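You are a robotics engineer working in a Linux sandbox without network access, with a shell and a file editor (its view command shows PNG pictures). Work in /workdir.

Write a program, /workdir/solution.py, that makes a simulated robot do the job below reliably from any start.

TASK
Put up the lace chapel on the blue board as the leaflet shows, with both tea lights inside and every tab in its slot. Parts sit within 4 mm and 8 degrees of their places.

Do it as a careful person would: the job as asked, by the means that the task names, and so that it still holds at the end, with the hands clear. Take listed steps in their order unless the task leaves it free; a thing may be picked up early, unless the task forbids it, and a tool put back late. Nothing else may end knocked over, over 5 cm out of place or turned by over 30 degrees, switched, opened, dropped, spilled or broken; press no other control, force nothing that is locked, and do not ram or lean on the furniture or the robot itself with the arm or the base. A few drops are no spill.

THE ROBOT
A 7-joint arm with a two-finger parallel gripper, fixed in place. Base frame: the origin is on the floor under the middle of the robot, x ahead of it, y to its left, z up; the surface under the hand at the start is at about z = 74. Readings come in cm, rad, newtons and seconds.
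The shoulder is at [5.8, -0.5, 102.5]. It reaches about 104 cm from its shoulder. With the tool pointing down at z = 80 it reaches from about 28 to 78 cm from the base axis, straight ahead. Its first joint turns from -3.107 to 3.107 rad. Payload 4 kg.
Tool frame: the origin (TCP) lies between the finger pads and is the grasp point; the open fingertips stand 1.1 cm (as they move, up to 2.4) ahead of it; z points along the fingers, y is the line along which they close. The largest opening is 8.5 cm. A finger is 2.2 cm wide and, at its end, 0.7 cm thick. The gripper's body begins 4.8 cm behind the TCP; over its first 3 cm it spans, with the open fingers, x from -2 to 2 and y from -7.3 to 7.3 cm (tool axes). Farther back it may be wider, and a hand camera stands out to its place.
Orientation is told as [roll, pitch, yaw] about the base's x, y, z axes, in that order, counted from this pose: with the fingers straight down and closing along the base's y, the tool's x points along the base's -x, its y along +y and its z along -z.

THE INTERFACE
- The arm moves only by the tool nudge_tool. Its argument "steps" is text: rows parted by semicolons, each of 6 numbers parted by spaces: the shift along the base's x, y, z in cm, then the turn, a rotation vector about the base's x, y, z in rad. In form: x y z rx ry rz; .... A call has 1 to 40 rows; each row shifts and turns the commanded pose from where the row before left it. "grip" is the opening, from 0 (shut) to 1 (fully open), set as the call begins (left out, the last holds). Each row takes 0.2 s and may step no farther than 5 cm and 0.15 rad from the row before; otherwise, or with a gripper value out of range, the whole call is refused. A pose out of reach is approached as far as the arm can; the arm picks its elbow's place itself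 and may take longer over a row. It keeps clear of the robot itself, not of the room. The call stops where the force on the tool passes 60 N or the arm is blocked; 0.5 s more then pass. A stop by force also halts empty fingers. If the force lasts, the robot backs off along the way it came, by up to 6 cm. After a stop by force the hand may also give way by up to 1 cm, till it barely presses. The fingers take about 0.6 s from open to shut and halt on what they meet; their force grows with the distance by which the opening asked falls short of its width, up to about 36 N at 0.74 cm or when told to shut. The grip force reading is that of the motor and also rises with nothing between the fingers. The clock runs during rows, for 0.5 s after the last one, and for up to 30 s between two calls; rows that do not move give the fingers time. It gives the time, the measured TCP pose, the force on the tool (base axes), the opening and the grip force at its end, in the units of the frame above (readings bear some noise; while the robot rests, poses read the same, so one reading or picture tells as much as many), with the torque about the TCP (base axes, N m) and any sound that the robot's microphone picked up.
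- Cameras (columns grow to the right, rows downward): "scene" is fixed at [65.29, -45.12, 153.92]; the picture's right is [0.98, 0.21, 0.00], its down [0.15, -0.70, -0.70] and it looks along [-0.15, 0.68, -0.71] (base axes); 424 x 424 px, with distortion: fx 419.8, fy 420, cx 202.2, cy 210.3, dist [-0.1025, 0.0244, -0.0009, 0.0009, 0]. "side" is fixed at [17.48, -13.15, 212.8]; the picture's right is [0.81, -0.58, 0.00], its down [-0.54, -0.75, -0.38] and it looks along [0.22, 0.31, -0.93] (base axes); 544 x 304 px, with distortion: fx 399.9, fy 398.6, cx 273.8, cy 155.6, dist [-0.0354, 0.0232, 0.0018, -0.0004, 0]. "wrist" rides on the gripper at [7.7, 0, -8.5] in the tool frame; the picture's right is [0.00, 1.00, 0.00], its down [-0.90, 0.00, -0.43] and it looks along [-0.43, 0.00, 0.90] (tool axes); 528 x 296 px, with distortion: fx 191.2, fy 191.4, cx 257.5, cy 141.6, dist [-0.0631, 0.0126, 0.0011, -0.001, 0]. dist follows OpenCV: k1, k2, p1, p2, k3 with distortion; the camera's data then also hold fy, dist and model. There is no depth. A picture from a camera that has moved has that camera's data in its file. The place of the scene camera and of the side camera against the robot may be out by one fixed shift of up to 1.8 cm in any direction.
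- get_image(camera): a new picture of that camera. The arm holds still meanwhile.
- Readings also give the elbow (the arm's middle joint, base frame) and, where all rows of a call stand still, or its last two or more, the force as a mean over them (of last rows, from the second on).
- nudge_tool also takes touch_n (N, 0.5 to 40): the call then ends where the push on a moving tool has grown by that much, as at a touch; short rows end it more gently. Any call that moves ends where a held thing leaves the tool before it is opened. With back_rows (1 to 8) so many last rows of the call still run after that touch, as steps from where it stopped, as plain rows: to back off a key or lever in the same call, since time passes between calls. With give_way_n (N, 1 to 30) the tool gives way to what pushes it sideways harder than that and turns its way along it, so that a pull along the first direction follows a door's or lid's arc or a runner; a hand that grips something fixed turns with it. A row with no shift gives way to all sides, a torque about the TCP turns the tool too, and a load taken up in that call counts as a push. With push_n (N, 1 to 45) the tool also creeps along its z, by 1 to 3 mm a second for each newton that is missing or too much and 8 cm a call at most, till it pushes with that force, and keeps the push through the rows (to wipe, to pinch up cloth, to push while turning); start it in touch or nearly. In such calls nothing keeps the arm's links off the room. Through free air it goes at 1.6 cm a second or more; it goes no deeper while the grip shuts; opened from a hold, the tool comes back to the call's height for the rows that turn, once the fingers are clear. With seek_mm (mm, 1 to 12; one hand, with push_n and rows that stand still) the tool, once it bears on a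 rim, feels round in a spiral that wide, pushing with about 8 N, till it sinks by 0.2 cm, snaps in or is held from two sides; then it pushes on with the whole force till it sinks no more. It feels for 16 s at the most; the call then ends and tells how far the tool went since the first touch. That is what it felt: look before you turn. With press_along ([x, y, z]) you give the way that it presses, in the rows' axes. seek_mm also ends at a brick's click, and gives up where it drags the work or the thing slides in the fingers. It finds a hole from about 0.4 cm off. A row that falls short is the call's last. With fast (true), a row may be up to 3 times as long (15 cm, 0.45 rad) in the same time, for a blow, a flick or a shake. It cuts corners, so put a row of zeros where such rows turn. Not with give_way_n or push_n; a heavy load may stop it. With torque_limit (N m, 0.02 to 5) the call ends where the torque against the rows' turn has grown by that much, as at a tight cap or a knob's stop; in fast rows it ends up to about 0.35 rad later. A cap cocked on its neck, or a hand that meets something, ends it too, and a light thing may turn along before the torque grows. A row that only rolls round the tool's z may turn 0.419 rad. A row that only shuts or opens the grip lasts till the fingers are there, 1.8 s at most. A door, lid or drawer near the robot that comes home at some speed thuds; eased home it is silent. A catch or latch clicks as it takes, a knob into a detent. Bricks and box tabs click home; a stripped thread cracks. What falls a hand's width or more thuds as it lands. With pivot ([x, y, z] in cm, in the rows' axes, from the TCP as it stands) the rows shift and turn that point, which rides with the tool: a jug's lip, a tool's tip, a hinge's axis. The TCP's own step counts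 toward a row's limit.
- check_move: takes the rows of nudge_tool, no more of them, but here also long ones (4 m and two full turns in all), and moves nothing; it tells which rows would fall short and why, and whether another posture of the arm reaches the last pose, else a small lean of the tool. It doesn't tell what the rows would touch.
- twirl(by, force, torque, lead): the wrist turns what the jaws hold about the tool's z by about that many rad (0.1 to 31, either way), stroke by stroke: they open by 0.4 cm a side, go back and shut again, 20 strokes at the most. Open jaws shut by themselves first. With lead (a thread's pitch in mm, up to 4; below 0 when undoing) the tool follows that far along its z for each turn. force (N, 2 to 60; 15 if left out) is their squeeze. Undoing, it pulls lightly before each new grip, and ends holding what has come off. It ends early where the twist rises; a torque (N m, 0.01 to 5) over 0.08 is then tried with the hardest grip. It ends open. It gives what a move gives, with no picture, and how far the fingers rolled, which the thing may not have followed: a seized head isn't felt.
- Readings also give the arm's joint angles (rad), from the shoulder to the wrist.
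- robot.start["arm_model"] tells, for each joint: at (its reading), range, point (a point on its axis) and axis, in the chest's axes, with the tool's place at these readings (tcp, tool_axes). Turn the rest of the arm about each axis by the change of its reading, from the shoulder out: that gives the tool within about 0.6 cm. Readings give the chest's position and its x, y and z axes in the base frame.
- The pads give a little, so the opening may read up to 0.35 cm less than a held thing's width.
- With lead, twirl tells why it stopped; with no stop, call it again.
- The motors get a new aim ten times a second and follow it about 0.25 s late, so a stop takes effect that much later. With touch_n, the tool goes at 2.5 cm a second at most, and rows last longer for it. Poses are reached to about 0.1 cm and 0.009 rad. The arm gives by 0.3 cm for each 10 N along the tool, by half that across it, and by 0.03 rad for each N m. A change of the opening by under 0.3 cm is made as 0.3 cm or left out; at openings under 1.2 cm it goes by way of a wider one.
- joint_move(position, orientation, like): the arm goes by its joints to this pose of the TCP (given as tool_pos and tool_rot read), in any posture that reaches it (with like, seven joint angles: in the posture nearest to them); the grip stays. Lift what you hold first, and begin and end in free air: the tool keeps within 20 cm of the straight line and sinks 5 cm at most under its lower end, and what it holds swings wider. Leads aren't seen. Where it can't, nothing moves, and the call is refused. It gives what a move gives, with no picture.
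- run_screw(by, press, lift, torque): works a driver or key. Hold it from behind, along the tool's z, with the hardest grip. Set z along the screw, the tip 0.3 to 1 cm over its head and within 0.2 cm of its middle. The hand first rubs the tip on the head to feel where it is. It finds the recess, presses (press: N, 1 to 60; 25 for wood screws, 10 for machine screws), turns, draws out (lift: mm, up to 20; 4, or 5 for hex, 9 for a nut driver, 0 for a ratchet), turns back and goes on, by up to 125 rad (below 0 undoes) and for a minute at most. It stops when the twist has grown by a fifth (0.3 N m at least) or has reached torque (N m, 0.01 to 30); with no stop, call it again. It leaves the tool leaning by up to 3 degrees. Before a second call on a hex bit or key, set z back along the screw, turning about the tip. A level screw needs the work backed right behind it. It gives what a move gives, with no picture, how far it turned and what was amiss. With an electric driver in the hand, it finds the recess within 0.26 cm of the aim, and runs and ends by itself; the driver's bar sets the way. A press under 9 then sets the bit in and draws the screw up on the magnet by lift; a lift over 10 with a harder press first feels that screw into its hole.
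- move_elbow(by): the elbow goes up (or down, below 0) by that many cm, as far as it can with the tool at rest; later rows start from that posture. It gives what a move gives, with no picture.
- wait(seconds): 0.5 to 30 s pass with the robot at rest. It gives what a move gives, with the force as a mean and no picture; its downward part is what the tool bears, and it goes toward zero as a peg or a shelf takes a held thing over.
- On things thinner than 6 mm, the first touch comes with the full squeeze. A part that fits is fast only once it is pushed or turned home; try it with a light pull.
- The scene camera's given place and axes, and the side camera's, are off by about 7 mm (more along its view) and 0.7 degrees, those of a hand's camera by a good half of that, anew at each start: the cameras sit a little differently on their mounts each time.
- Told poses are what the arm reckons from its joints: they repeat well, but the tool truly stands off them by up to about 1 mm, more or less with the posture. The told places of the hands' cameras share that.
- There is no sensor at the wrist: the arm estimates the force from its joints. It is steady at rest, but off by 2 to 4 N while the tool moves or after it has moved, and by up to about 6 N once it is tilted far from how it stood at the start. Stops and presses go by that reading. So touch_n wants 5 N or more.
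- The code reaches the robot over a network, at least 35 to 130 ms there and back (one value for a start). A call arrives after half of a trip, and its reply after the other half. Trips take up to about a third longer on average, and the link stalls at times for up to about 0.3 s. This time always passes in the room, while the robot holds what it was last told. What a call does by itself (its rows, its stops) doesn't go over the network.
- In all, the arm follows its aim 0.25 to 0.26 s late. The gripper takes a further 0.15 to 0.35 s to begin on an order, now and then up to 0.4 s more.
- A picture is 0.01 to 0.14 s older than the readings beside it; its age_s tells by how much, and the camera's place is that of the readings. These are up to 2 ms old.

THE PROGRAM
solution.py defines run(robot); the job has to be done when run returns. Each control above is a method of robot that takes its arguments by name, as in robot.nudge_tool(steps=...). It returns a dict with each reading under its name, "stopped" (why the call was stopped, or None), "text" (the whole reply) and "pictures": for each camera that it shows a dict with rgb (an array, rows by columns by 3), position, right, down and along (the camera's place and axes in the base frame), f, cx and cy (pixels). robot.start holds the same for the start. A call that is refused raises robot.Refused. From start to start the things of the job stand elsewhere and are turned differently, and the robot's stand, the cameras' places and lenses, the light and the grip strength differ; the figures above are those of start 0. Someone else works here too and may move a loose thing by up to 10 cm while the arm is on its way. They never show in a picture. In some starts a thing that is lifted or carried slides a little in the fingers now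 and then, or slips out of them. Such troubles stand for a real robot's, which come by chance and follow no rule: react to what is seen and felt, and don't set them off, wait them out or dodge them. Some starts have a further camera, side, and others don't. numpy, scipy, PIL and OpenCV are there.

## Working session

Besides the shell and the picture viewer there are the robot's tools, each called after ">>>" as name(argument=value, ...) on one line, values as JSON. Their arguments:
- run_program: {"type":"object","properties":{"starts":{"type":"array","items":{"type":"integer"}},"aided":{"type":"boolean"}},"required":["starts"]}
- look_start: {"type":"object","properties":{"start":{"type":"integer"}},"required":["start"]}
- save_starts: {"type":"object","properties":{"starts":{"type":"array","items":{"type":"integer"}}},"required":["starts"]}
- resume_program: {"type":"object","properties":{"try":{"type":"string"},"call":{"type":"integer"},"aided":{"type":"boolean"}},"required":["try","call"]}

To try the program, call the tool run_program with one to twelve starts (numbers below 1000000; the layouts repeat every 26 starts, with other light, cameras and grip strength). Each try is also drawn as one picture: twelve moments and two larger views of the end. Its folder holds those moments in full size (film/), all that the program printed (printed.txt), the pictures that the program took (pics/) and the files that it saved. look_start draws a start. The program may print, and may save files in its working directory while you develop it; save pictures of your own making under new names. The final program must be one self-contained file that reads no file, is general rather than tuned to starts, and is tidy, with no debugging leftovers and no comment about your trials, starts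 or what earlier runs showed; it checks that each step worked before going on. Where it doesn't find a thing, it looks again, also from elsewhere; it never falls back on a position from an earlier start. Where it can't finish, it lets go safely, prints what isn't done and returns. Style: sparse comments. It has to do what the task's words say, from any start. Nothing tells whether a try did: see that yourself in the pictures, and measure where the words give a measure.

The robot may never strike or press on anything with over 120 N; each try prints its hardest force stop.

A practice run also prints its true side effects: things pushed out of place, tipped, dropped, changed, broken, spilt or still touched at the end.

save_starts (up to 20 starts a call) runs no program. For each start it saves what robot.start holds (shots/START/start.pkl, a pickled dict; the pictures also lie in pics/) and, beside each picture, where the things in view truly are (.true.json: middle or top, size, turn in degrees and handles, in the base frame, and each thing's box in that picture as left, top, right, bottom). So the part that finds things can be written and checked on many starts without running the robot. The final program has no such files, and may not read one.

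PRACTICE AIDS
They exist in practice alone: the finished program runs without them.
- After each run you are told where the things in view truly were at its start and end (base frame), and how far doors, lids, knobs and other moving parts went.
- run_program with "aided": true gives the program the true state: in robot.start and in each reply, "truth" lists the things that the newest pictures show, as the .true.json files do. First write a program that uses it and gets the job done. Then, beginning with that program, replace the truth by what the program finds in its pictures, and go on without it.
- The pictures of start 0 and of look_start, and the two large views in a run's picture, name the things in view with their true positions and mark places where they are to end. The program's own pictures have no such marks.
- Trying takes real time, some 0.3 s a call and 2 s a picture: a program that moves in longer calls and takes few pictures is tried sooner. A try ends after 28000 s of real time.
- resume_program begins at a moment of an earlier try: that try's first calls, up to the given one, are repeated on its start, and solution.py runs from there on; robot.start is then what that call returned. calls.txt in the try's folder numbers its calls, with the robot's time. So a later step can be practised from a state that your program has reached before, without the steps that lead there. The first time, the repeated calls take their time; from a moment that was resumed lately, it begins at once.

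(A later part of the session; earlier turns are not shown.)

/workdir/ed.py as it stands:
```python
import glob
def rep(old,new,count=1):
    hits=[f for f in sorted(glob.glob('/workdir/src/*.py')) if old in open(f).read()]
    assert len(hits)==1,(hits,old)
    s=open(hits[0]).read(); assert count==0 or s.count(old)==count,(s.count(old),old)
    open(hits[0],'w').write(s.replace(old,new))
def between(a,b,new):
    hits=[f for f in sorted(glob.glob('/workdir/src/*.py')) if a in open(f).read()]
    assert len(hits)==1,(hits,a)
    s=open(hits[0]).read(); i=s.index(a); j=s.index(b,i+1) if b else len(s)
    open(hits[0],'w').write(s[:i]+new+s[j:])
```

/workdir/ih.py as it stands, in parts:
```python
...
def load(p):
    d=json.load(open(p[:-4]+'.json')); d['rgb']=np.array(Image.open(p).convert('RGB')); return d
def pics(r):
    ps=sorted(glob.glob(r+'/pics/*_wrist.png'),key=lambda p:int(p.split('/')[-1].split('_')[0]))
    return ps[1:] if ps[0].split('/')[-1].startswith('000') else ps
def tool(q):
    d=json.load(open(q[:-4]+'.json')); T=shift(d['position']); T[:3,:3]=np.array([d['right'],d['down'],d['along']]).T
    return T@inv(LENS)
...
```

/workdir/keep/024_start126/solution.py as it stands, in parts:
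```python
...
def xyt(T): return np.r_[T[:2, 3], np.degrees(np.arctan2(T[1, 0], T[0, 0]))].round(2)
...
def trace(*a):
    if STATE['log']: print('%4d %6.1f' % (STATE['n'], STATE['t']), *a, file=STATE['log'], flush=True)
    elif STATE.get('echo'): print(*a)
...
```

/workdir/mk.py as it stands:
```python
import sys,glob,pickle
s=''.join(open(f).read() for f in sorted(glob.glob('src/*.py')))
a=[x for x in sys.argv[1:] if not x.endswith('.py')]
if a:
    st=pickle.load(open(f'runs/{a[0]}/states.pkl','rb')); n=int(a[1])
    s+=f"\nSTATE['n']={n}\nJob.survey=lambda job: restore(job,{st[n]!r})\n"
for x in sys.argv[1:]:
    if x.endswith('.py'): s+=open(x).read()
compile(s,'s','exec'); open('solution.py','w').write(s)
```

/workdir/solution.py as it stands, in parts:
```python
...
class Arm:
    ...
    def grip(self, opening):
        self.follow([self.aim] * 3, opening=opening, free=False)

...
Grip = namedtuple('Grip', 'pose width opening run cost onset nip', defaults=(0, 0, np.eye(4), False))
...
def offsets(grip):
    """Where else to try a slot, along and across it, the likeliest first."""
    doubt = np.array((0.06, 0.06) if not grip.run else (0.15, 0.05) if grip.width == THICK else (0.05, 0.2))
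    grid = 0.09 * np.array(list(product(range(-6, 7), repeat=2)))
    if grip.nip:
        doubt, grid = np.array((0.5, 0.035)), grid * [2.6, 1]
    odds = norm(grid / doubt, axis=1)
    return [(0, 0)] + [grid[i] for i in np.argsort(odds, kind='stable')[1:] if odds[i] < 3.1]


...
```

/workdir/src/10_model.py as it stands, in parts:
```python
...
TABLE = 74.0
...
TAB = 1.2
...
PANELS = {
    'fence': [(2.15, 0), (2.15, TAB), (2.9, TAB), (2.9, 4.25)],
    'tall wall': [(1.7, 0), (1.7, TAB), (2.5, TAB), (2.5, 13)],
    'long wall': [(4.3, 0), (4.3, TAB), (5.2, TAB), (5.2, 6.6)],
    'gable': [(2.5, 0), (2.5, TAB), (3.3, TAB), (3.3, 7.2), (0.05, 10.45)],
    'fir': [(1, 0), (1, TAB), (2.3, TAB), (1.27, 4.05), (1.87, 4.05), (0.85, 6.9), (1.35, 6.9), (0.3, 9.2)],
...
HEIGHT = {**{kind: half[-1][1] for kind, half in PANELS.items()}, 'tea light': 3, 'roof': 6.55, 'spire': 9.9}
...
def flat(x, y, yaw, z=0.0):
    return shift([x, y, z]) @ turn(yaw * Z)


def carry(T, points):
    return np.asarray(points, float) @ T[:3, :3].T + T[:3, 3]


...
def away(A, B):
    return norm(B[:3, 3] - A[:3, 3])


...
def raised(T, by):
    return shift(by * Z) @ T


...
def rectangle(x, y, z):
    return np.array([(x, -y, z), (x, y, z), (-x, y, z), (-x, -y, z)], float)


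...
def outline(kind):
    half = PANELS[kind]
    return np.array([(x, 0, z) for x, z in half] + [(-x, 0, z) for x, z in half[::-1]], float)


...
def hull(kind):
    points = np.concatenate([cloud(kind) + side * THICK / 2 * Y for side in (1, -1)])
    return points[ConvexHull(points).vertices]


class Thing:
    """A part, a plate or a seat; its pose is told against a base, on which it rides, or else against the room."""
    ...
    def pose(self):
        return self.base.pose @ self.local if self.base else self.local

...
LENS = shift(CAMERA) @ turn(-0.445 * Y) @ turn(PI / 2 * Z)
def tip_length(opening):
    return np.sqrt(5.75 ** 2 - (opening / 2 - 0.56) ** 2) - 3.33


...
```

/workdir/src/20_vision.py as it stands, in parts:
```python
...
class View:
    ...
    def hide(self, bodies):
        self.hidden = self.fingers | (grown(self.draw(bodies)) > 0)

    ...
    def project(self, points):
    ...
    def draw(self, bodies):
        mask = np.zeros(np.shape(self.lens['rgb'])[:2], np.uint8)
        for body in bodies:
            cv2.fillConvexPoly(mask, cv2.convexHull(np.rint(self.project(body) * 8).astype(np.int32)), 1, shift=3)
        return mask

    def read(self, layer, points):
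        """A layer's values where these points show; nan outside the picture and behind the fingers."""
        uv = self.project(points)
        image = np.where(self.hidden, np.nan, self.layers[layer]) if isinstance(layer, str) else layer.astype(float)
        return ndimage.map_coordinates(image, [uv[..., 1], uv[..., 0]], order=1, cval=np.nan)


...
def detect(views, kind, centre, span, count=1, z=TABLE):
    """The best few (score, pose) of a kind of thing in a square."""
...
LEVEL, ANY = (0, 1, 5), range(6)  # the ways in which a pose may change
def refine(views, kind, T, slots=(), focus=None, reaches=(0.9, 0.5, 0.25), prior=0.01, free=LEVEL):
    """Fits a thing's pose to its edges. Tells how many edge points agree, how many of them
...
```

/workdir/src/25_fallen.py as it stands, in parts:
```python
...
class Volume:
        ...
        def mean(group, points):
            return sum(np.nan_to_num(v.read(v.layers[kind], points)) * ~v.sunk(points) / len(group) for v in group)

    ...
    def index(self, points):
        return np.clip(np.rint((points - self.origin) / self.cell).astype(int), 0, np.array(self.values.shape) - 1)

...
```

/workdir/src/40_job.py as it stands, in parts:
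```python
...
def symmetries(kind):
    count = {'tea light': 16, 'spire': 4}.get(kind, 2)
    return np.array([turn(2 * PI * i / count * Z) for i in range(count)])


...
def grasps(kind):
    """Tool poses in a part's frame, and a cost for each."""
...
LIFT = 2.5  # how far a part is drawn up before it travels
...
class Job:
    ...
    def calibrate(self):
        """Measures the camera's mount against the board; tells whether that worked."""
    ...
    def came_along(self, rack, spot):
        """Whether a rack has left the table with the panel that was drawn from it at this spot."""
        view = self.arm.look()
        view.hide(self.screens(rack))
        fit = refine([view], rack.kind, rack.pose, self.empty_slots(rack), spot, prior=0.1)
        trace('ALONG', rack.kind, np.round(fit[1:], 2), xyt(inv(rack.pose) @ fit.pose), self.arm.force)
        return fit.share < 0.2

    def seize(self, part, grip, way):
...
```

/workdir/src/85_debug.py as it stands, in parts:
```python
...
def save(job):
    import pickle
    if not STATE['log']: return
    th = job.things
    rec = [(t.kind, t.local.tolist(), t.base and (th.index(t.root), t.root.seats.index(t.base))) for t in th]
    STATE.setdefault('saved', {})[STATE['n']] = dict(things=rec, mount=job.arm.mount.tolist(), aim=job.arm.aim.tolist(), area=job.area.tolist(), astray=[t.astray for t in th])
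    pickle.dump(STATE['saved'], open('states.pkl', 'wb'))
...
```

```bash
cd /workdir && cat ih.py; for d in runs/*; do [ -d $d/pics ] && n=$(ls $d/pics | wc -l) && [ $n -gt 50 ] && echo -n "$(basename $d):$n "; done; nproc
```

```text
import glob, json, sys, pickle, numpy as np
from PIL import Image
from multiprocessing import Pool
from solution import *
def load(p):
    d=json.load(open(p[:-4]+'.json')); d['rgb']=np.array(Image.open(p).convert('RGB')); return d
def pics(r):
    ps=sorted(glob.glob(r+'/pics/*_wrist.png'),key=lambda p:int(p.split('/')[-1].split('_')[0]))
    return ps[1:] if ps[0].split('/')[-1].startswith('000') else ps
def tool(q):
    d=json.load(open(q[:-4]+'.json')); T=shift(d['position']); T[:3,:3]=np.array([d['right'],d['down'],d['along']]).T
    return T@inv(LENS)
def prep(r):
    ps=pics(r); V=[View(load(q),0,np.eye(4)) for q in ps[6:14]]
    c=np.mean([tool(q)[:2,3] for q in ps[6:14]],0)
    T=detect(V,'board',c,12)[0][1]; slots=[s for s in Thing('board',T).seats if s.kind in PANELS]
    share,mount,B=max([calibrate(V,U,slots) for U in T@symmetries('board')],key=itemgetter(0))
    out={'mount':mount,'board':B,'share':share,'grasp':[]}
    for kind,z in (('spire',6.9),('roof',5.05)):
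        w=jaw(kind)[0]
        for i,q in enumerate(ps):
            tip=carry(tool(q),tip_length(w)*Z)
            if i<40 or not -0.15<tip[2]-TABLE-z<0.8: continue
            v=View(load(q),w,mount); sc,T=detect([v],kind,tip[:2],2)[0]; f=refine([v],kind,T)
            if f.share>.6 and f.count>20 and norm(f.pose[:2,3]-tip[:2])<1.2: out['grasp'].append((kind,i,inv(v.told@inv(LENS))@f.pose))
    return r,out
if __name__=='__main__':
    R=sorted(glob.glob('runs/04[238]_*')+glob.glob('runs/052_*'))
    D=dict(Pool(4).map(prep,R)); pickle.dump(D,open('ih.pkl','wb'))
    print([(r[-3:],round(float(o['share']),1),len(o['grasp'])) for r,o in D.items()])
033_start300:396 033_start303:364 033_start323:666 033_start330:508 033_start333:432 033_start338:320 033_start344:902 033_start347:372 033_start353:354 033_start357:446 033_start366:840 033_start389:3076 035_start300:232 035_start344:276 035_start366:146 035_start389:362 036_start323:166 036_start344:146 036_start366:184 036_start389:150 037_start323:92 037_start344:74 037_start357:92 038_start520:226 038_start521:246 038_start522:244 038_start523:250 038_start524:230 038_start525:226 038_start526:236 038_start527:234 038_start528:240 038_start529:306 038_start530:228 038_start531:252 039_start104:60 039_start526:60 039_start530:60 040_start10:60 040_start526:60 040_start529:60 041_start532:268 041_start533:224 041_start534:228 041_start535:226 041_start536:298 041_start537:276 041_start538:230 041_start539:256 041_start540:226 041_start541:324 041_start542:226 041_start543:224 042_start544:232 042_start545:278 042_start546:226 042_start547:248 042_start548:278 042_start549:228 042_start550:280 042_start551:278 042_start552:230 042_start553:266 042_start554:232 042_start555:222 043_start556:224 043_start557:222 043_start558:256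 043_start559:224 043_start560:224 043_start561:230 043_start562:366 043_start563:1314 043_start564:260 043_start565:248 043_start566:244 043_start567:226 044_start562:384 044_start563:288 044_start564:266 046_start564:96 047_start537:514 047_start539:460 047_start546:534 047_start564:340 048_start568:234 048_start569:234 048_start570:254 048_start571:258 048_start572:234 048_start573:230 048_start574:234 048_start575:234 048_start576:836 048_start577:266 048_start578:292 048_start579:238 049_start576:472 051_start568:622 051_start572:680 051_start576:480 051_start577:576 052_start580:384 052_start581:266 052_start582:262 052_start583:258 052_start584:262 052_start585:344 052_start586:264 052_start587:258 052_start588:426 052_start589:266 052_start590:320 052_start591:280 054_start581:458 054_start582:348 054_start583:424 054_start584:418 054_start585:458 054_start586:424 054_start589:498 054_start590:428 055_start592:330 055_start593:290 055_start594:296 055_start595:288 055_start596:300 055_start597:522 055_start598:286 055_start599:282 055_start600:296 055_start601:302 055_start602:284 055_start603:328 056_start604:278 056_start605:280 056_start606:280 056_start607:356 056_start608:278 056_start609:278 056_start610:286 056_start611:298 056_start612:452 056_start613:280 056_start614:292 056_start615:372 057_start616:300 057_start617:372 057_start618:490 057_start619:316 057_start620:332 057_start621:284 057_start622:258 057_start623:306 057_start624:312 057_start625:280 057_start626:300 057_start627:280 061_start617:356 061_start622:394 065_start628:398 065_start629:288 065_start630:282 065_start631:594 065_start632:300 065_start633:366 065_start634:282 065_start635:294 065_start636:284 065_start637:280 065_start638:308 065_start639:288 066_start631:568 067_start599:438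 067_start628:386 067_start630:296 067_start631:324 068_start601:1014 068_start630:410 068_start631:686 069_start599:242 069_start630:346 069_start632:322 070_start640:280 070_start641:300 070_start642:330 070_start643:300 070_start644:280 070_start645:278 070_start646:284 070_start647:278 070_start648:282 070_start649:280 070_start650:278 070_start651:284 071_start652:316 071_start653:278 071_start654:280 071_start655:310 071_start656:286 071_start657:282 071_start658:330 071_start659:282 071_start660:282 071_start661:340 071_start662:286 071_start663:278 072_start664:602 072_start665:288 073_start664:88 2
```

```bash
cd /workdir && rm -f v/a.png && cat > hp.py <<'E'
from ih import *
r='runs/073_start664'
st=pickle.load(open(r+'/states.pkl','rb')); mount=np.array(st[max(st)]['mount'])
B=Thing('board',flat(47.71,-35.46,np.radians(5.35),TABLE)); seat=B.seats[4]
G=[g for g in grasps('gable')[0] if abs(abs(g[0,3])-0.3)<0.06 and abs(g[2,3]-8.6)<0.06 and abs(g[2,2]+np.cos(np.radians(30)))<.01]
print([g[:3,3].round(2) for g in G],[g[:3,2].round(2) for g in G])
tiles=[]
for k in (141,151,202):
    v=View(load(r+'/pics/%03d_wrist.png'%k),0.25,mount); T=v.told@inv(LENS)
    g=min(G,key=lambda g:-(T@inv(g))[2,2]); P=T@inv(g)
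    print(k,(inv(seat.pose)@P)[:3,3].round(2))
    S=6; x0,y0=205,20
    im=cv2.resize(v.lens['rgb'][y0:y0+190,x0:x0+90],None,fx=S,fy=S,interpolation=cv2.INTER_CUBIC)
    f=lambda p:np.rint((v.project(p)-[x0,y0]+.5)*S-.5).astype(np.int32)
    for y in(-.125,.125): cv2.polylines(im,[f(carry(P,outline('gable')+y*Y))],True,(255,255,0),1)
    cv2.polylines(im,[f(carry(seat.pose,rectangle(2.535,.16,TAB)))],True,(255,0,0),1)
    for s in(1,-1): cv2.polylines(im,[f(carry(T,[(1.1,s*.125,1.4),(1.1,s*.125,tip_length(.25)),(1.1,s*.825,tip_length(.25)),(1.1,s*.825,1.4)]))],False,(0,255,0),1)
    tiles.append(im)
Image.fromarray(np.hstack(tiles)).save('v/a.png')
E
python3 hp.py
```

```text
[array([-0.3 ,  0.  ,  8.63]), array([0.3 , 0.  , 8.63])] [array([ 0.5 ,  0.  , -0.87]), array([-0.5 ,  0.  , -0.87])]
141 [-0.05 -0.15  5.13]
151 [-0.13 -0.05  2.54]
202 [-0.15 -0.11  2.55]
```

View /workdir/v/a.png

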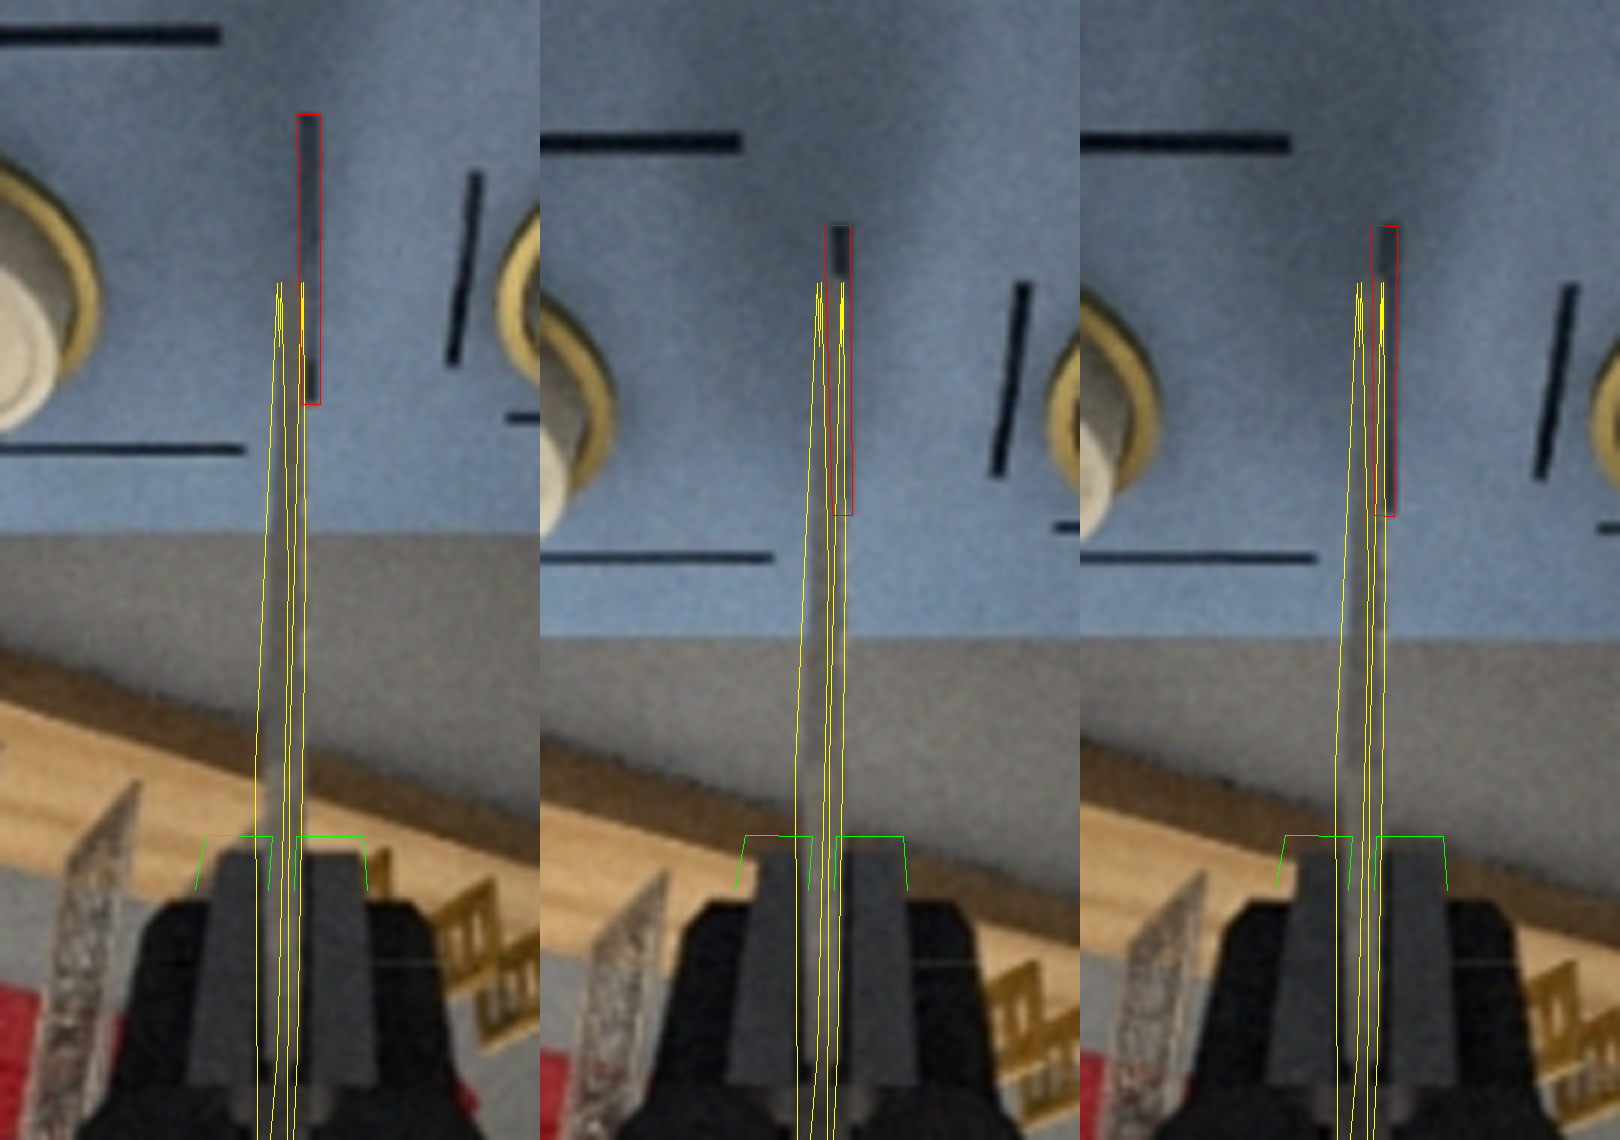

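```bash
cd /workdir && python3 - <<'E'
import glob,re,collections
C=collections.Counter(); n=0
for f in sorted(glob.glob('runs/0[3-7]*/log.txt')):
    r=int(f[5:8])
    if r not in (38,41,42,43,48,52,55,61,65): continue
    seq=None; 
    for l in open(f):
        w=l.split()
        if len(w)<3: continue
        if w[2] in('==','RESCUE','snap') :
            if seq and seq[1:]:
                n+=1
                if len(seq)>2: print(f[5:17],seq[0],' '.join(seq[1:])[:330])
            seq=[re.sub(r'\[.*grasp','',l[14:].strip())] if w[2]=='==' else None
        if seq and w[2]=='TRY': seq.append('(%s,%s)%s'%(w[-4],w[-3],w[-1]))
        if seq and w[2]=='SLID': seq.append('S'+w[-1])
print(n)
E
grep -h ALONG runs/0[4-6]*/log.txt | sed 's/.*rack \[//; s/\].*//' | awk '{printf "%.1f\n",$3}' | sort | uniq -c; grep -l 'sticks in' runs/*/log.txt
```

```text
038_start520 tall wall  [ 0.  -0.  11.5] lean 0 cost 1.0 (0,0)1.16 S-0.05 (0,0)0.06
038_start521 tall wall  [ 0.  -0.  11.5] lean 0 cost 1.1 (0,0)1.15 S-0.05 (0,0)0.07
038_start522 tall wall  [-0.   0.  11.5] lean 0 cost 0.9 (0,0)1.16 S-0.04 (0,0)0.01
038_start522 fence  [-0.1  0.   4.1] lean 4 cost 0.4 (0,0)1.15 S-0.05 (0,0)0.98 (-0.09,0.0)0.04
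038_start523 gable  [0.2 0.  8.9] lean 15 cost 1.2 (0,0)0.93 S-0.04 (0,0)0.03
038_start523 fir  [-0.   0.   7.7] lean 0 cost 0.9 (0,0)1.15 S-0.05 (0,0)0.06
038_start524 tall wall  [-0.   0.  11.5] lean 0 cost 0.8 (0,0)1.16 S-0.04 (0,0)1.20 (-0.09,0.0)0.99 (0.0,-0.09)0.03
038_start524 fence  [ 2.1 -0.   4.3] lean 23 cost 5.0 (0,0)0.98 S-0.01 (0,0)0.97 (-0.09,0.0)0.04
038_start524 fir  [-0.   0.   7.7] lean 0 cost 0.5 (0,0)0.91 S-0.13 (0,0)1.03 (-0.09,0.0)0.04
038_start525 fence  [ 0.1 -0.   4.1] lean 4 cost 0.6 (0,0)1.13 S-0.07 (0,0)1.22 (-0.09,0.0)1.20 (0.0,-0.09)1.17 (0.0,0.09)0.04
038_start527 tall wall  [ 0.  -0.  11.5] lean 0 cost 0.7 (0,0)0.96 S-0.04 (0,0)1.00 (-0.09,0.0)0.04
038_start527 fence  [ 0.  -0.   4.1] lean 0 cost 0.9 (0,0)0.98 S-0.06 (0,0)0.04
038_start529 gable  [0.2 0.  8.9] lean 15 cost 1.2 (0,0)1.92 S0.87 (0,0)0.96 (-0.09,0.0)0.85 (0.0,-0.09)0.92 (0.0,0.09)1.20 (0.09,0.0)1.03 (0.2,0.0)1.02 S0.03 (-0.2,0.0)0.06
038_start530 tall wall  [-0.   0.  11.5] lean 0 cost 0.9 (0,0)1.09 S-0.10 (0,0)0.07
038_start530 fence  [-2.1  0.   4.3] lean 23 cost 3.1 (0,0)1.16 S-0.06 (0,0)0.03
038_start531 gable  [0.2 0.  8.8] lean 23 cost 1.8 (0,0)1.16 S-0.04 (0,0)1.19 (-0.09,0.0)0.05
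038_start531 tall wall  [ 0.  -0.  11.5] lean 0 cost 1.5 (0,0)1.44 S1.39 (0,0)0.07
038_start531 fence  [ 2.2 -0.   4.7] lean 23 cost 4.4 (0,0)1.36 S0.67 (0,0)0.67
041_start534 fence  [-0.1  0.   4.1] lean 4 cost 0.6 (0,0)0.94 S-0.06 (0,0)0.04
041_start534 fir  [-0.   0.   7.7] lean 0 cost 0.6 (0,0)1.11 S-0.09 (0,0)1.01 (-0.09,0.0)1.20 (0.0,-0.09)1.19 (0.0,0.09)0.05
041_start535 fir  [-0.   0.   7.7] lean 0 cost 0.5 (0,0)1.13 S-0.05 (0,0)0.04
041_start536 gable  [ 0.4 -0.   8.5] lean 38 cost 3.5 (0,0)1.16 S1.10 (0,0)0.05
041_start536 tall wall  [ 0.  -0.  11.5] lean 0 cost 2.4 (0,0)2.18 S2.13 (0,0)0.03
041_start536 fence  [ 0.  -0.   4.1] lean 0 cost 0.3 (0,0)1.54 S1.47 (0,0)0.06
041_start538 gable  [ 0.4 -0.   8.5] lean 38 cost 3.5 (0,0)0.97 S-0.07 (0,0)1.04 (-0.09,0.0)1.11 (0.0,-0.09)1.19 (0.0,0.09)1.19 (0.09,0.0)0.04
041_start539 gable  [ 0.4 -0.   8.5] lean 38 cost 3.1 (0,0)1.29 S0.35 (0,0)0.90 (-0.09,0.0)0.89 (0.0,-0.09)0.91 (0.0,0.09)1.17 (0.09,0.0)0.90 (0.2,0.0)0.93 S0.14 (-0.2,0.0)0.91 (0.32,0.0)0.94 (-0.32,0.0)0.89 (0.44,0.0)0.92 (-0.44,0.0)0.76 (0.56,0.0)0.94 S-0.00 (-0.56,0.0)0.10
041_start539 gable  [0.2 0.  8.8] lean 23 cost 1.6 (0,0)1.00 S-0.03 (0,0)0.99 (-0.09,0.0)1.09 (0.0,-0.09)1.18 (0.0,0.09)1.20 (0.09,0.0)0.05
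041_start539 long wall  [0.1 0.  5.8] lean 8 cost 2.6 (0,0)1.24 S1.20 (0,0)0.02
041_start539 fir  [-1.1  0.   7.7] lean 8 cost 1.8 (0,0)0.96 S-0.04 (0,0)0.06
041_start540 fence  [-0.2  0.   4.2] lean 8 cost 0.8 (0,0)0.92 S-0.04 (0,0)0.01
041_start541 long wall  [-0.   0.   5.1] lean 0 cost 1.9 (0,0)1.13 S-0.05 (0,0)0.02
041_start541 fence  [ 0.1 -0.   4.1] lean 4 cost 0.3 (0,0)0.96 S-0.05 (0,0)1.22 (-0.09,0.0)0.05
041_start542 gable  [0.  0.  8.9] lean 4 cost 0.8 (0,0)0.93 S-0.06 (0,0)0.98 (-0.09,0.0)0.03
048_start568 gable  [0.  0.  8.9] lean 4 cost 0.8 (0,0)0.96 S-0.04 (0,0)1.01 (-0.09,0.0)0.03
048_start568 tall wall  [ 0.  -0.  11.5] lean 0 cost 0.8 (0,0)1.00 S-0.05 (0,0)0.04
048_start569 tall wall  [ 0.  -0.  11.5] lean 0 cost 0.7 (0,0)0.99 S-0.03 (0,0)0.03
048_start569 fence  [ 0.  -0.   4.1] lean 0 cost 0.9 (0,0)0.90 S-0.09 (0,0)1.02 (-0.09,0.0)0.02
048_start570 fir  [-0.   0.   7.7] lean 0 cost 0.2 (0,0)2.59 S2.54 (0,0)0.07
048_start571 tall wall  [ 0.  -0.  11.5] lean 0 cost 2.3 (0,0)2.55 S2.50 (0,0)0.05
048_start571 fence  [ 0.  -0.   4.1] lean 0 cost 0.9 (0,0)1.16 S1.13 (0,0)0.03
048_start572 long wall  [3.  0.  5.1] lean 4 cost 2.5 (0,0)0.86 S-0.05 (0,0)0.06
048_start572 fence  [ 0.  -0.   4.1] lean 0 cost 0.8 (0,0)0.92 S-0.07 (0,0)1.05 (-0.09,0.0)0.05
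048_start574 tall wall  [-0.   0.  11.5] lean 0 cost 0.9 (0,0)1.13 S-0.08 (0,0)0.04
048_start574 fir  [-0.   0.   7.7] lean 0 cost 0.7 (0,0)1.16 S-0.03 (0,0)0.05
048_start575 tall wall  [ 0.  -0.  11.5] lean 0 cost 0.7 (0,0)0.97 S-0.06 (0,0)0.03
048_start575 fence  [ 2.1 -0.   4.3] lean 23 cost 3.3 (0,0)0.99 S-0.04 (0,0)0.05
048_start577 tall wall  [ 0.  -0.  11.5] lean 0 cost 0.7 (0,0)1.50 S1.46 (0,0)0.99 (-0.09,0.0)0.03
048_start578 gable  [0.2 0.  8.9] lean 15 cost 1.8 (0,0)1.10 S-0.10 (0,0)0.03
048_start578 long wall  [-0.   0.   5.1] lean 0 cost 2.2 (0,0)1.29 S1.21 (0,0)0.06
048_start578 fence  [ 2.2 -0.   4.7] lean 23 cost 3.2 (0,0)0.92 S-0.08 (0,0)0.06
048_start579 gable  [0.2 0.  8.9] lean 15 cost 1.9 (0,0)1.12 S-0.07 (0,0)0.03
048_start579 gable  [0.1 0.  8.9] lean 8 cost 0.6 (0,0)0.99 S-0.06 (0,0)1.00 (-0.09,0.0)1.11 (0.0,-0.09)0.05
048_start579 tall wall  [ 0.  -0.  11.5] lean 0 cost 1.0 (0,0)1.11 S-0.08 (0,0)1.21 (-0.09,0.0)1.22 (0.0,-0.09)1.21 (0.0,0.09)0.05
048_start579 fir  [-0.   0.   7.7] lean 0 cost 0.8 (0,0)1.16 S-0.04 (0,0)1.22 (-0.09,0.0)0.06
055_start592 tall wall  [ 0.  -0.  11.5] lean 0 cost 0.4 (0,0)0.94 S-0.06 (0,0)0.05
055_start593 gable  [-0.  0.  9.] lean 0 cost 0.2 (0,0)0.99 S-0.02 (0,0)0.05
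055_start593 long wall  [-0.   0.   5.1] lean 0 cost 1.9 (0,0)0.95 S-0.05 (0,0)0.04
055_start593 long wall  [3.  0.  5.1] lean 4 cost 2.5 (0,0)0.86 S-0.05 (0,0)0.05
055_start593 fence  [ 1.5 -0.   4.3] lean 30 cost 3.4 (0,0)1.00 S-0.04 (0,0)1.00 (-0.09,0.0)0.04
055_start593 fence  [ 0.  -0.   4.1] lean 0 cost 0.3 (0,0)1.16 S-0.05 (0,0)0.07
055_start594 long wall  [3.  0.  5.1] lean 4 cost 2.6 (0,0)1.25 S0.50 (0,0)-0.32
055_start595 tall wall  [ 0.  -0.  11.5] lean 0 cost 0.7 (0,0)2.06 S2.01 (0,0)0.07
055_start595 fence  [ 0.  -0.   4.1] lean 0 cost 0.8 (0,0)0.96 S-0.01 (0,0)1.00 (-0.09,0.0)0.04
055_start595 fence  [ 0.  -0.   4.2] lean 0 cost 0.9 (0,0)1.59 S1.55 (0,0)0.02
055_start595 fir  [-1.1  0.   7.7] lean 8 cost 2.0 (0,0)0.99 S-0.00 (0,0)0.03
055_start596 tall wall  [ 0.  -0.  11.5] lean 0 cost 1.0 (0,0)1.14 S-0.05 (0,0)0.06
055_start596 fence  [ 2.2 -0.   4.7] lean 23 cost 3.1 (0,0)1.78 S1.74 (0,0)0.03
055_start596 fence  [ 0.  -0.   4.1] lean 0 cost 0.2 (0,0)0.97 S-0.04 (0,0)0.02
055_start597 gable  [ 0.3 -0.   8.6] lean 30 cost 2.7 (0,0)0.99 S-0.06 (0,0)0.05
055_start597 long wall  [3.  0.  5.1] lean 4 cost 2.6 (0,0)0.88 S0.35 (0,0)0.09
055_start597 tall wall  [ 0.  -0.  11.5] lean 0 cost 0.9 (0,0)2.51 S2.46 (0,0)0.06
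055_start597 fir  [-0.   0.   7.7] lean 0 cost 0.6 (0,0)2.42 S2.38 (0,0)0.02
055_start597 fir  [-1.2  0.   9.8] lean 8 cost 50.8 (0,0)1.13 S-0.07 (0,0)1.20 (-0.09,0.0)1.21 (0.0,-0.09)1.20 (0.0,0.09)1.20 (0.09,0.0)1.19 (-0.09,-0.09)1.20 S0.02 (-0.09,0.09)1.18 (0.09,-0.09)1.18 (0.09,0.09)1.01 (-0.18,0.0)1.19 (0.0,-0.18)1.19 (0.0,0.18)1.08 S-0.03 (0.18,0.0)1.20
055_start597 fir  [-1.2  0.   9.8] lean 8 cost 50.8 (0,0)0.97 S-0.03 (0,0)1.02 (-0.09,0.0)1.09 (0.0,-0.09)0.99 (0.0,0.09)1.18 (0.09,0.0)0.06
055_start598 long wall  [0.1 0.  5.8] lean 4 cost 2.1 (0,0)0.93 S-0.07 (0,0)0.05
055_start599 fence  [ 0.  -0.   4.1] lean 0 cost 1.0 (0,0)1.12 S-0.07 (0,0)0.05
055_start602 tall wall  [-0.   0.  11.5] lean 0 cost 1.8 (0,0)1.12 S-0.09 (0,0)1.20 (-0.09,0.0)1.03 (0.0,-0.09)1.19 (0.0,0.09)0.06
055_start602 fence  [-0.   0.   4.1] lean 0 cost 0.6 (0,0)0.99 S-0.06 (0,0)0.07
055_start603 fence  [ 0.  -0.   4.1] lean 0 cost 0.4 (0,0)0.95 S-0.06 (0,0)0.02
055_start603 fir  [-0.2  0.   7.6] lean 15 cost 0.9 (0,0)2.42 S2.38 (0,0)0.02
061_start617 gable  [0.2 0.  8.8] lean 23 cost 1.7 (0,0)1.00 S-0.03 (0,0)0.06
061_start617 tall wall  [ 0.  -0.  11.5] lean 0 cost 0.8 (0,0)1.15 S-0.04 (0,0)0.04
061_start617 fence  [-0.1  0.   4.1] lean 4 cost 0.8 (0,0)0.93 S-0.07 (0,0)1.01 (-0.09,0.0)1.11 (0.0,-0.09)1.18 (0.0,0.09)0.02
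061_start617 fir  [-1.1  0.   7.7] lean 8 cost 1.8 (0,0)0.97 S-0.06 (0,0)0.05
061_start622 tall wall  [ 0.  -0.  11.5] lean 0 cost 1.0 (0,0)1.51 S0.47 (0,0)0.06
065_start628 gable  [0.1 0.  8.9] lean 8 cost 0.6 (0,0)1.16 S-0.03 (0,0)0.03
065_start628 tall wall  [-0.   0.  11.5] lean 0 cost 1.8 (0,0)1.15 S-0.05 (0,0)0.06
065_start628 fence  [-0.   0.   4.1] lean 0 cost 0.3 (0,0)1.14 S-0.06 (0,0)1.00 (-0.09,0.0)1.07 (0.0,-0.09)1.21 (0.0,0.09)0.03
065_start629 long wall  [-0.   0.   5.1] lean 0 cost 2.1 (0,0)1.14 S-0.05 (0,0)0.02
065_start629 tall wall  [ 0.  -0.  11.5] lean 0 cost 2.0 (0,0)0.99 S-0.07 (0,0)1.21 (-0.09,0.0)1.08 (0.0,-0.09)1.22 (0.0,0.09)1.20 (0.09,0.0)0.04
065_start629 fence  [ 0.  -0.   4.2] lean 0 cost 1.0 (0,0)1.13 S-0.08 (0,0)1.20 (-0.09,0.0)1.18 (0.0,-0.09)1.18 (0.0,0.09)0.01
065_start629 fence  [ 0.  -0.   4.1] lean 0 cost 0.4 (0,0)0.95 S-0.04 (0,0)1.01 (-0.09,0.0)1.05 (0.0,-0.09)1.19 (0.0,0.09)0.02
065_start631 long wall  [3.  0.  5.1] lean 4 cost 2.8 (0,0)2.45 S2.19 (0,0)0.25
065_start631 fir  [-0.2  0.   7.6] lean 15 cost 1.0 (0,0)1.45 S1.39 (0,0)0.08
065_start633 gable  [0.2 0.  8.9] lean 15 cost 1.2 (0,0)2.50 S2.43 (0,0)0.05
065_start633 fence  [-0.   0.   4.1] lean 0 cost 0.6 (0,0)0.92 S-0.06 (0,0)0.04
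065_start634 gable  [ 0.3 -0.   8.6] lean 30 cost 2.7 (0,0)0.92 S-0.10 (0,0)1.01 (-0.09,0.0)1.14 (0.0,-0.09)1.20 (0.0,0.09)1.17 (0.09,0.0)0.03
065_start635 gable  [0.2 0.  8.8] lean 23 cost 1.8 (0,0)1.11 S-0.05 (0,0)0.03
065_start635 tall wall  [ 0.  -0.  11.5] lean 0 cost 0.9 (0,0)0.98 S-0.05 (0,0)1.03 (-0.09,0.0)1.13 (0.0,-0.09)1.19 (0.0,0.09)0.04
065_start635 tall wall  [ 0.  -0.  11.5] lean 0 cost 0.9 (0,0)0.99 S-0.06 (0,0)0.04
065_start635 tall wall  [ 0.  -0.  11.5] lean 0 cost 1.8 (0,0)1.15 S-0.07 (0,0)0.06
065_start635 fence  [ 2.1 -0.   4.3] lean 23 cost 4.1 (0,0)0.97 S-0.05 (0,0)0.04
065_start635 fence  [-0.2  0.   4.2] lean 8 cost 1.5 (0,0)0.98 S-0.04 (0,0)1.07 (-0.09,0.0)1.12 (0.0,-0.09)0.99 (0.0,0.09)1.19 (0.09,0.0)0.02
065_start635 fir  [-0.7  0.   7.6] lean 15 cost 2.0 (0,0)1.15 S-0.05 (0,0)1.21 (-0.09,0.0)0.04
065_start636 gable  [0.2 0.  8.9] lean 15 cost 1.0 (0,0)1.17 S-0.05 (0,0)0.06
065_start636 long wall  [0.1 0.  5.8] lean 4 cost 2.4 (0,0)1.17 S-0.07 (0,0)0.06
065_start638 gable  [0.2 0.  8.8] lean 23 cost 1.6 (0,0)1.16 S-0.06 (0,0)1.21 (-0.09,0.0)0.06
065_start639 tall wall  [ 0.  -0.  11.5] lean 0 cost 0.8 (0,0)0.94 S-0.05 (0,0)0.98 (-0.09,0.0)1.06 (0.0,-0.09)1.18 (0.0,0.09)1.19 (0.09,0.0)0.03
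065_start639 fence  [ 2.1 -0.   4.3] lean 23 cost 2.9 (0,0)1.32 S0.46 (0,0)0.85 (-0.09,0.0)0.95 (0.0,-0.09)0.87 (0.0,0.09)1.15 (0.09,0.0)1.18 (0.2,0)0.06
065_start639 fence  [-0.1  0.   4.1] lean 4 cost 0.7 (0,0)0.95 S-0.07 (0,0)0.06
065_start639 fir  [-1.1  0.   7.7] lean 8 cost 2.4 (0,0)0.96 S-0.07 (0,0)0.05
886
      1 0.8
     11 0.9
    482 1.0
```

```bash
cd /workdir && cat > al.py <<'E'
"""Rack check on saved pictures: fit on the table against fit with the height free."""
from ih import *
def one(r):
    ps=pics(r); V=[View(load(q),0,np.eye(4)) for q in ps[6:14]]
    c=np.mean([tool(q)[:2,3] for q in ps[6:14]],0)
    T=detect(V,'board',c,12)[0][1]; slots=[s for s in Thing('board',T).seats if s.kind in PANELS]
    share,mount,B=max([calibrate(V,U,slots) for U in T@symmetries('board')],key=itemgetter(0))
    O=[View(load(q),0,mount) for q in ps[:6]]; N=[View(load(q),0,mount) for q in ps[14:22]]
    out=[]
    for kind,near in (('narrow rack',N[:4]),('wide rack',N[4:])):
        T=detect(O,kind,(40,0),85)[0][1]; T=detect(near,kind,T[:2,3],12)[0][1]; rack=Thing(kind,refine(near,kind,T).pose)
        empty=[]
        for i in range(24,len(ps)):
            a,b,t=[tool(q) for q in ps[i-2:i+1]]
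            if not(norm((a-t)[:2,3])<1.5 and norm((b-t)[:2,3])<.6 and a[2,3]>b[2,3]>t[2,3]): continue
            s=min(rack.seats,key=lambda s:abs((inv(s.pose)@t)[1,3])); l=(inv(s.pose)@t)[:3,3]
            if abs(l[1])>.6 or abs(l[0])>4.5 or l[2]>HEIGHT[s.kind]+3.5: continue
            def view(q,held):
                v=View(load(q),.25 if held else 1.3,mount); body=hull(s.kind)
                v.hide([carry(u.pose,hull(u.kind)) for u in rack.seats if u not in empty]+held*[carry(raised(s.pose,LIFT),np.r_[body,body-1.5*Z])]); return v
            if s in empty: empty.remove(s)
            rack.local=refine([view(ps[i-1],0)],kind,rack.pose,empty,s.local[:3,3],(.35,.25),.3).pose
            empty.append(s); v=view(ps[i],1)
            f=refine([v],kind,rack.pose,empty,s.local[:3,3],prior=.1)
            g=refine([v],kind,rack.pose,empty,s.local[:3,3],(.35,.25),.3)
            h=refine([v],kind,raised(rack.pose,LIFT),empty,s.local[:3,3],prior=.1,free=ANY)
            out.append((r[5:],ps[i].split('/')[-1][:-10],s.kind,f.count,round(f.share,2),round(away(f.pose,rack.pose),2),'|',g.count,round(g.share,2),'| up',h.count,round(h.share,2),round(carry(h.pose,s.local[:3,3])[2]-s.pose[2,3],1)))
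    return out
if __name__=='__main__':
    R=sum([sorted(glob.glob('runs/'+a)) for a in sys.argv[1:]],[])
    L=sum(Pool(2).map(one,R),[]); pickle.dump(L,open('al.pkl','wb')); print(len(L))
    for l in sorted(L,key=itemgetter(8))[:22]: print(*l)
    print()
    for l in sorted(L,key=itemgetter(4))[:12]: print(*l)
E
time timeout 550 python3 al.py '072_*' '071_*' '070_*' 043_start564 044_start564 047_start564
```

```text
386
072_start664 1192 tall wall 17 0.24 0.65 | 10 0.06 | up 49 0.76 2.5
071_start661 133 gable 17 0.17 0.01 | 17 0.17 | up 12 0.05 2.5
072_start664 1164 tall wall 55 1.0 0.05 | 48 0.84 | up 43 0.92 2.5
072_start665 215 long wall 88 0.94 0.02 | 84 0.87 | up 27 0.18 2.3
070_start641 490 fence 73 0.9 0.04 | 74 0.9 | up 2 0.06 2.5
070_start648 607 fir 142 0.91 0.03 | 142 0.91 | up 7 0.04 2.4
071_start653 198 long wall 86 0.92 0.03 | 86 0.92 | up 26 0.18 2.3
071_start658 520 fence 69 0.95 0.04 | 69 0.95 | up 2 0.07 2.5
071_start657 219 long wall 88 0.96 0.01 | 88 0.96 | up 28 0.17 2.4
070_start648 636 fir 155 0.96 0.03 | 155 0.96 | up 39 0.16 2.3
071_start656 564 fence 112 0.96 0.04 | 113 0.98 | up 1 0.03 2.5
071_start656 244 long wall 89 0.98 0.02 | 89 0.98 | up 37 0.18 2.3
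070_start644 587 fir 126 0.98 0.13 | 125 0.98 | up 36 0.3 2.5
070_start646 198 long wall 89 0.98 0.04 | 89 0.98 | up 26 0.18 2.3
070_start648 548 fence 151 0.98 0.01 | 151 0.98 | up 10 0.06 2.3
070_start651 651 fir 158 0.98 0.06 | 158 0.98 | up 12 0.01 2.3
071_start652 647 fir 147 0.99 0.01 | 147 0.99 | up 2 0.01 2.4
072_start664 143 gable 22 1.0 0.02 | 22 1.0 | up 13 0.05 2.5
072_start664 322 gable 22 1.0 0.03 | 22 1.0 | up 13 0.05 2.5
072_start664 491 gable 22 1.0 0.03 | 22 1.0 | up 13 0.05 2.5
072_start664 662 gable 22 1.0 0.03 | 22 1.0 | up 13 0.05 2.5
072_start664 832 gable 22 1.0 0.06 | 22 1.0 | up 13 0.05 2.5

071_start661 133 gable 17 0.17 0.01 | 17 0.17 | up 12 0.05 2.5
072_start664 1192 tall wall 17 0.24 0.65 | 10 0.06 | up 49 0.76 2.5
070_start641 490 fence 73 0.9 0.04 | 74 0.9 | up 2 0.06 2.5
070_start648 607 fir 142 0.91 0.03 | 142 0.91 | up 7 0.04 2.4
071_start653 198 long wall 86 0.92 0.03 | 86 0.92 | up 26 0.18 2.3
072_start665 215 long wall 88 0.94 0.02 | 84 0.87 | up 27 0.18 2.3
071_start658 520 fence 69 0.95 0.04 | 69 0.95 | up 2 0.07 2.5
071_start656 564 fence 112 0.96 0.04 | 113 0.98 | up 1 0.03 2.5
071_start657 219 long wall 88 0.96 0.01 | 88 0.96 | up 28 0.17 2.4
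070_start648 636 fir 155 0.96 0.03 | 155 0.96 | up 39 0.16 2.3
071_start656 244 long wall 89 0.98 0.02 | 89 0.98 | up 37 0.18 2.3
070_start642 563 fence 75 0.98 0.02 | 76 1.0 | up 1 0.04 2.5
real	1m17.393s
user	2m11.200s
sys	0m1.375s
```

```bash
cd /workdir && python3 - <<'E'
s=open('al.py').read()
a=s.index("            g=refine([v]"); b=s.index("    return out")
s=s[:a]+'''            down,up=[v.draw([carry(raised(rack.pose,h),hull(kind))])>0 for h in(0,LIFT)]
            m=(down!=up)&~v.hidden; agree=((v.layers['yellow']>.5)==up)[m]
            out.append((r[5:],ps[i].split('/')[-1][:-10],s.kind,f.count,round(f.share,2),'|',m.sum(),(m&up).sum(),-round(agree.mean(),2)))
'''+s[b:]
s=s.replace("itemgetter(4))[:12]","itemgetter(6))[:6]")
open('al.py','w').write(s)
E
time timeout 570 python3 al.py '072_*' '071_*' '070_*' '065_*' '057_*' '056_*' 043_start564 044_start564 047_start564; grep -n 'ALONG' runs/04[3-7]_start564/log.txt | head; ls runs/046_start564/pics/*.png | tail -22 | xargs -n1 basename | tr '\n' ' '
```

```text
923
072_start664 1192 tall wall 17 0.24 | 3057 2072 -0.78
057_start623 452 fence 14 0.06 | 10552 4244 -0.61
072_start664 1164 tall wall 55 1.0 | 1539 753 -0.33
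057_start624 257 tall wall 56 1.0 | 1901 937 -0.26
056_start612 479 tall wall 56 1.0 | 2016 998 -0.26
065_start635 277 tall wall 56 1.0 | 1959 986 -0.24
057_start620 302 tall wall 56 1.0 | 2059 1054 -0.24
057_start622 337 tall wall 59 1.0 | 1878 895 -0.24
056_start614 276 tall wall 59 1.0 | 1874 949 -0.24
056_start605 257 tall wall 55 1.0 | 1855 979 -0.23
057_start627 274 tall wall 56 1.0 | 1797 898 -0.22
065_start631 332 tall wall 56 1.0 | 1990 1000 -0.21
070_start648 272 tall wall 59 1.0 | 2110 995 -0.2
070_start650 254 tall wall 59 1.0 | 1937 882 -0.2
065_start636 294 tall wall 55 1.0 | 1927 1005 -0.2
056_start609 258 tall wall 55 1.0 | 1644 745 -0.2
070_start651 260 tall wall 56 1.0 | 1734 814 -0.19
065_start639 261 tall wall 55 1.0 | 1905 932 -0.19
056_start612 137 gable 47 1.0 | 6369 1753 -0.19
071_start660 278 tall wall 55 1.0 | 1878 941 -0.18
070_start646 258 tall wall 56 1.0 | 1967 1019 -0.18
057_start621 254 tall wall 56 1.0 | 2024 1080 -0.18

072_start664 1164 tall wall 55 1.0 | 1539 753 -0.33
070_start640 259 tall wall 55 1.0 | 1633 683 -0.15
056_start609 258 tall wall 55 1.0 | 1644 745 -0.2
056_start609 134 gable 22 1.0 | 1661 1661 -0.1
056_start611 272 tall wall 54 1.0 | 1683 832 -0.1
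070_start651 260 tall wall 56 1.0 | 1734 814 -0.19
589_wrist.png 591_wrist.png 606_wrist.png 609_wrist.png 611_wrist.png 613_wrist.png 615_wrist.png 617_wrist.png 619_wrist.png 621_wrist.png 631_wrist.png 633_wrist.png 635_wrist.png 652_wrist.png 654_wrist.png 656_wrist.png 658_wrist.png 661_wrist.png 663_wrist.png 665_wrist.png 668_wrist.png 670_wrist.png 
real	2m20.398s
user	4m0.736s
sys	0m1.518s
```

```bash
cd /workdir && python3 - <<'E'
import pickle
L=pickle.load(open('al.pkl','rb')); print(sorted((l[4],l[0],l[1]) for l in L)[:8])
from ed import *
rep("""        trace('ALONG', rack.kind, np.round(fit[1:], 2), xyt(inv(rack.pose) @ fit.pose), self.arm.force)
        return fit.share < 0.2
""","""        down, up = [view.draw([carry(raised(rack.pose, height), hull(rack.kind))]) > 0 for height in (0, LIFT)]
        risen = ((view.layers['yellow'] > 0.5) == up)[(down != up) & ~view.hidden]
        trace('ALONG', rack.kind, np.round(fit[1:], 2), xyt(inv(rack.pose) @ fit.pose), risen.sum(), len(risen), self.arm.force)
        return fit.share < 0.7 and risen.sum() >= 0.25 * len(risen)
""")
rep("np.array((0.06, 0.06) if not grip.run","np.array((0.125, 0.08) if not grip.run")
E
python3 mk.py && python3 -c "
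from solution import *
print(np.round(offsets(Grip(np.eye(4),.25,1.3)),2).tolist())"
```

```text
[(np.float64(0.06), '057_start623', '452'), (np.float64(0.17), '071_start661', '133'), (np.float64(0.24), '072_start664', '1192'), (np.float64(0.82), '065_start638', '536'), (np.float64(0.86), '057_start618', '497'), (np.float64(0.86), '065_start639', '524'), (np.float64(0.88), '057_start618', '921'), (np.float64(0.88), '057_start623', '518')]
[[0.0, 0.0], [-0.09, 0.0], [0.09, 0.0], [0.0, -0.09], [0.0, 0.09], [-0.09, -0.09], [-0.09, 0.09], [0.09, -0.09], [0.09, 0.09], [-0.18, 0.0], [0.18, 0.0], [-0.18, -0.09], [-0.18, 0.09], [0.18, -0.09], [0.18, 0.09], [-0.27, 0.0], [0.27, 0.0], [0.0, -0.18], [0.0, 0.18], [-0.09, -0.18], [-0.09, 0.18], [0.09, -0.18], [0.09, 0.18], [-0.27, -0.09], [-0.27, 0.09], [0.27, -0.09], [0.27, 0.09], [-0.18, -0.18], [-0.18, 0.18], [0.18, -0.18], [0.18, 0.18], [-0.36, 0.0], [0.36, 0.0], [-0.36, -0.09], [-0.36, 0.09], [0.36, -0.09], [0.36, 0.09]]
```

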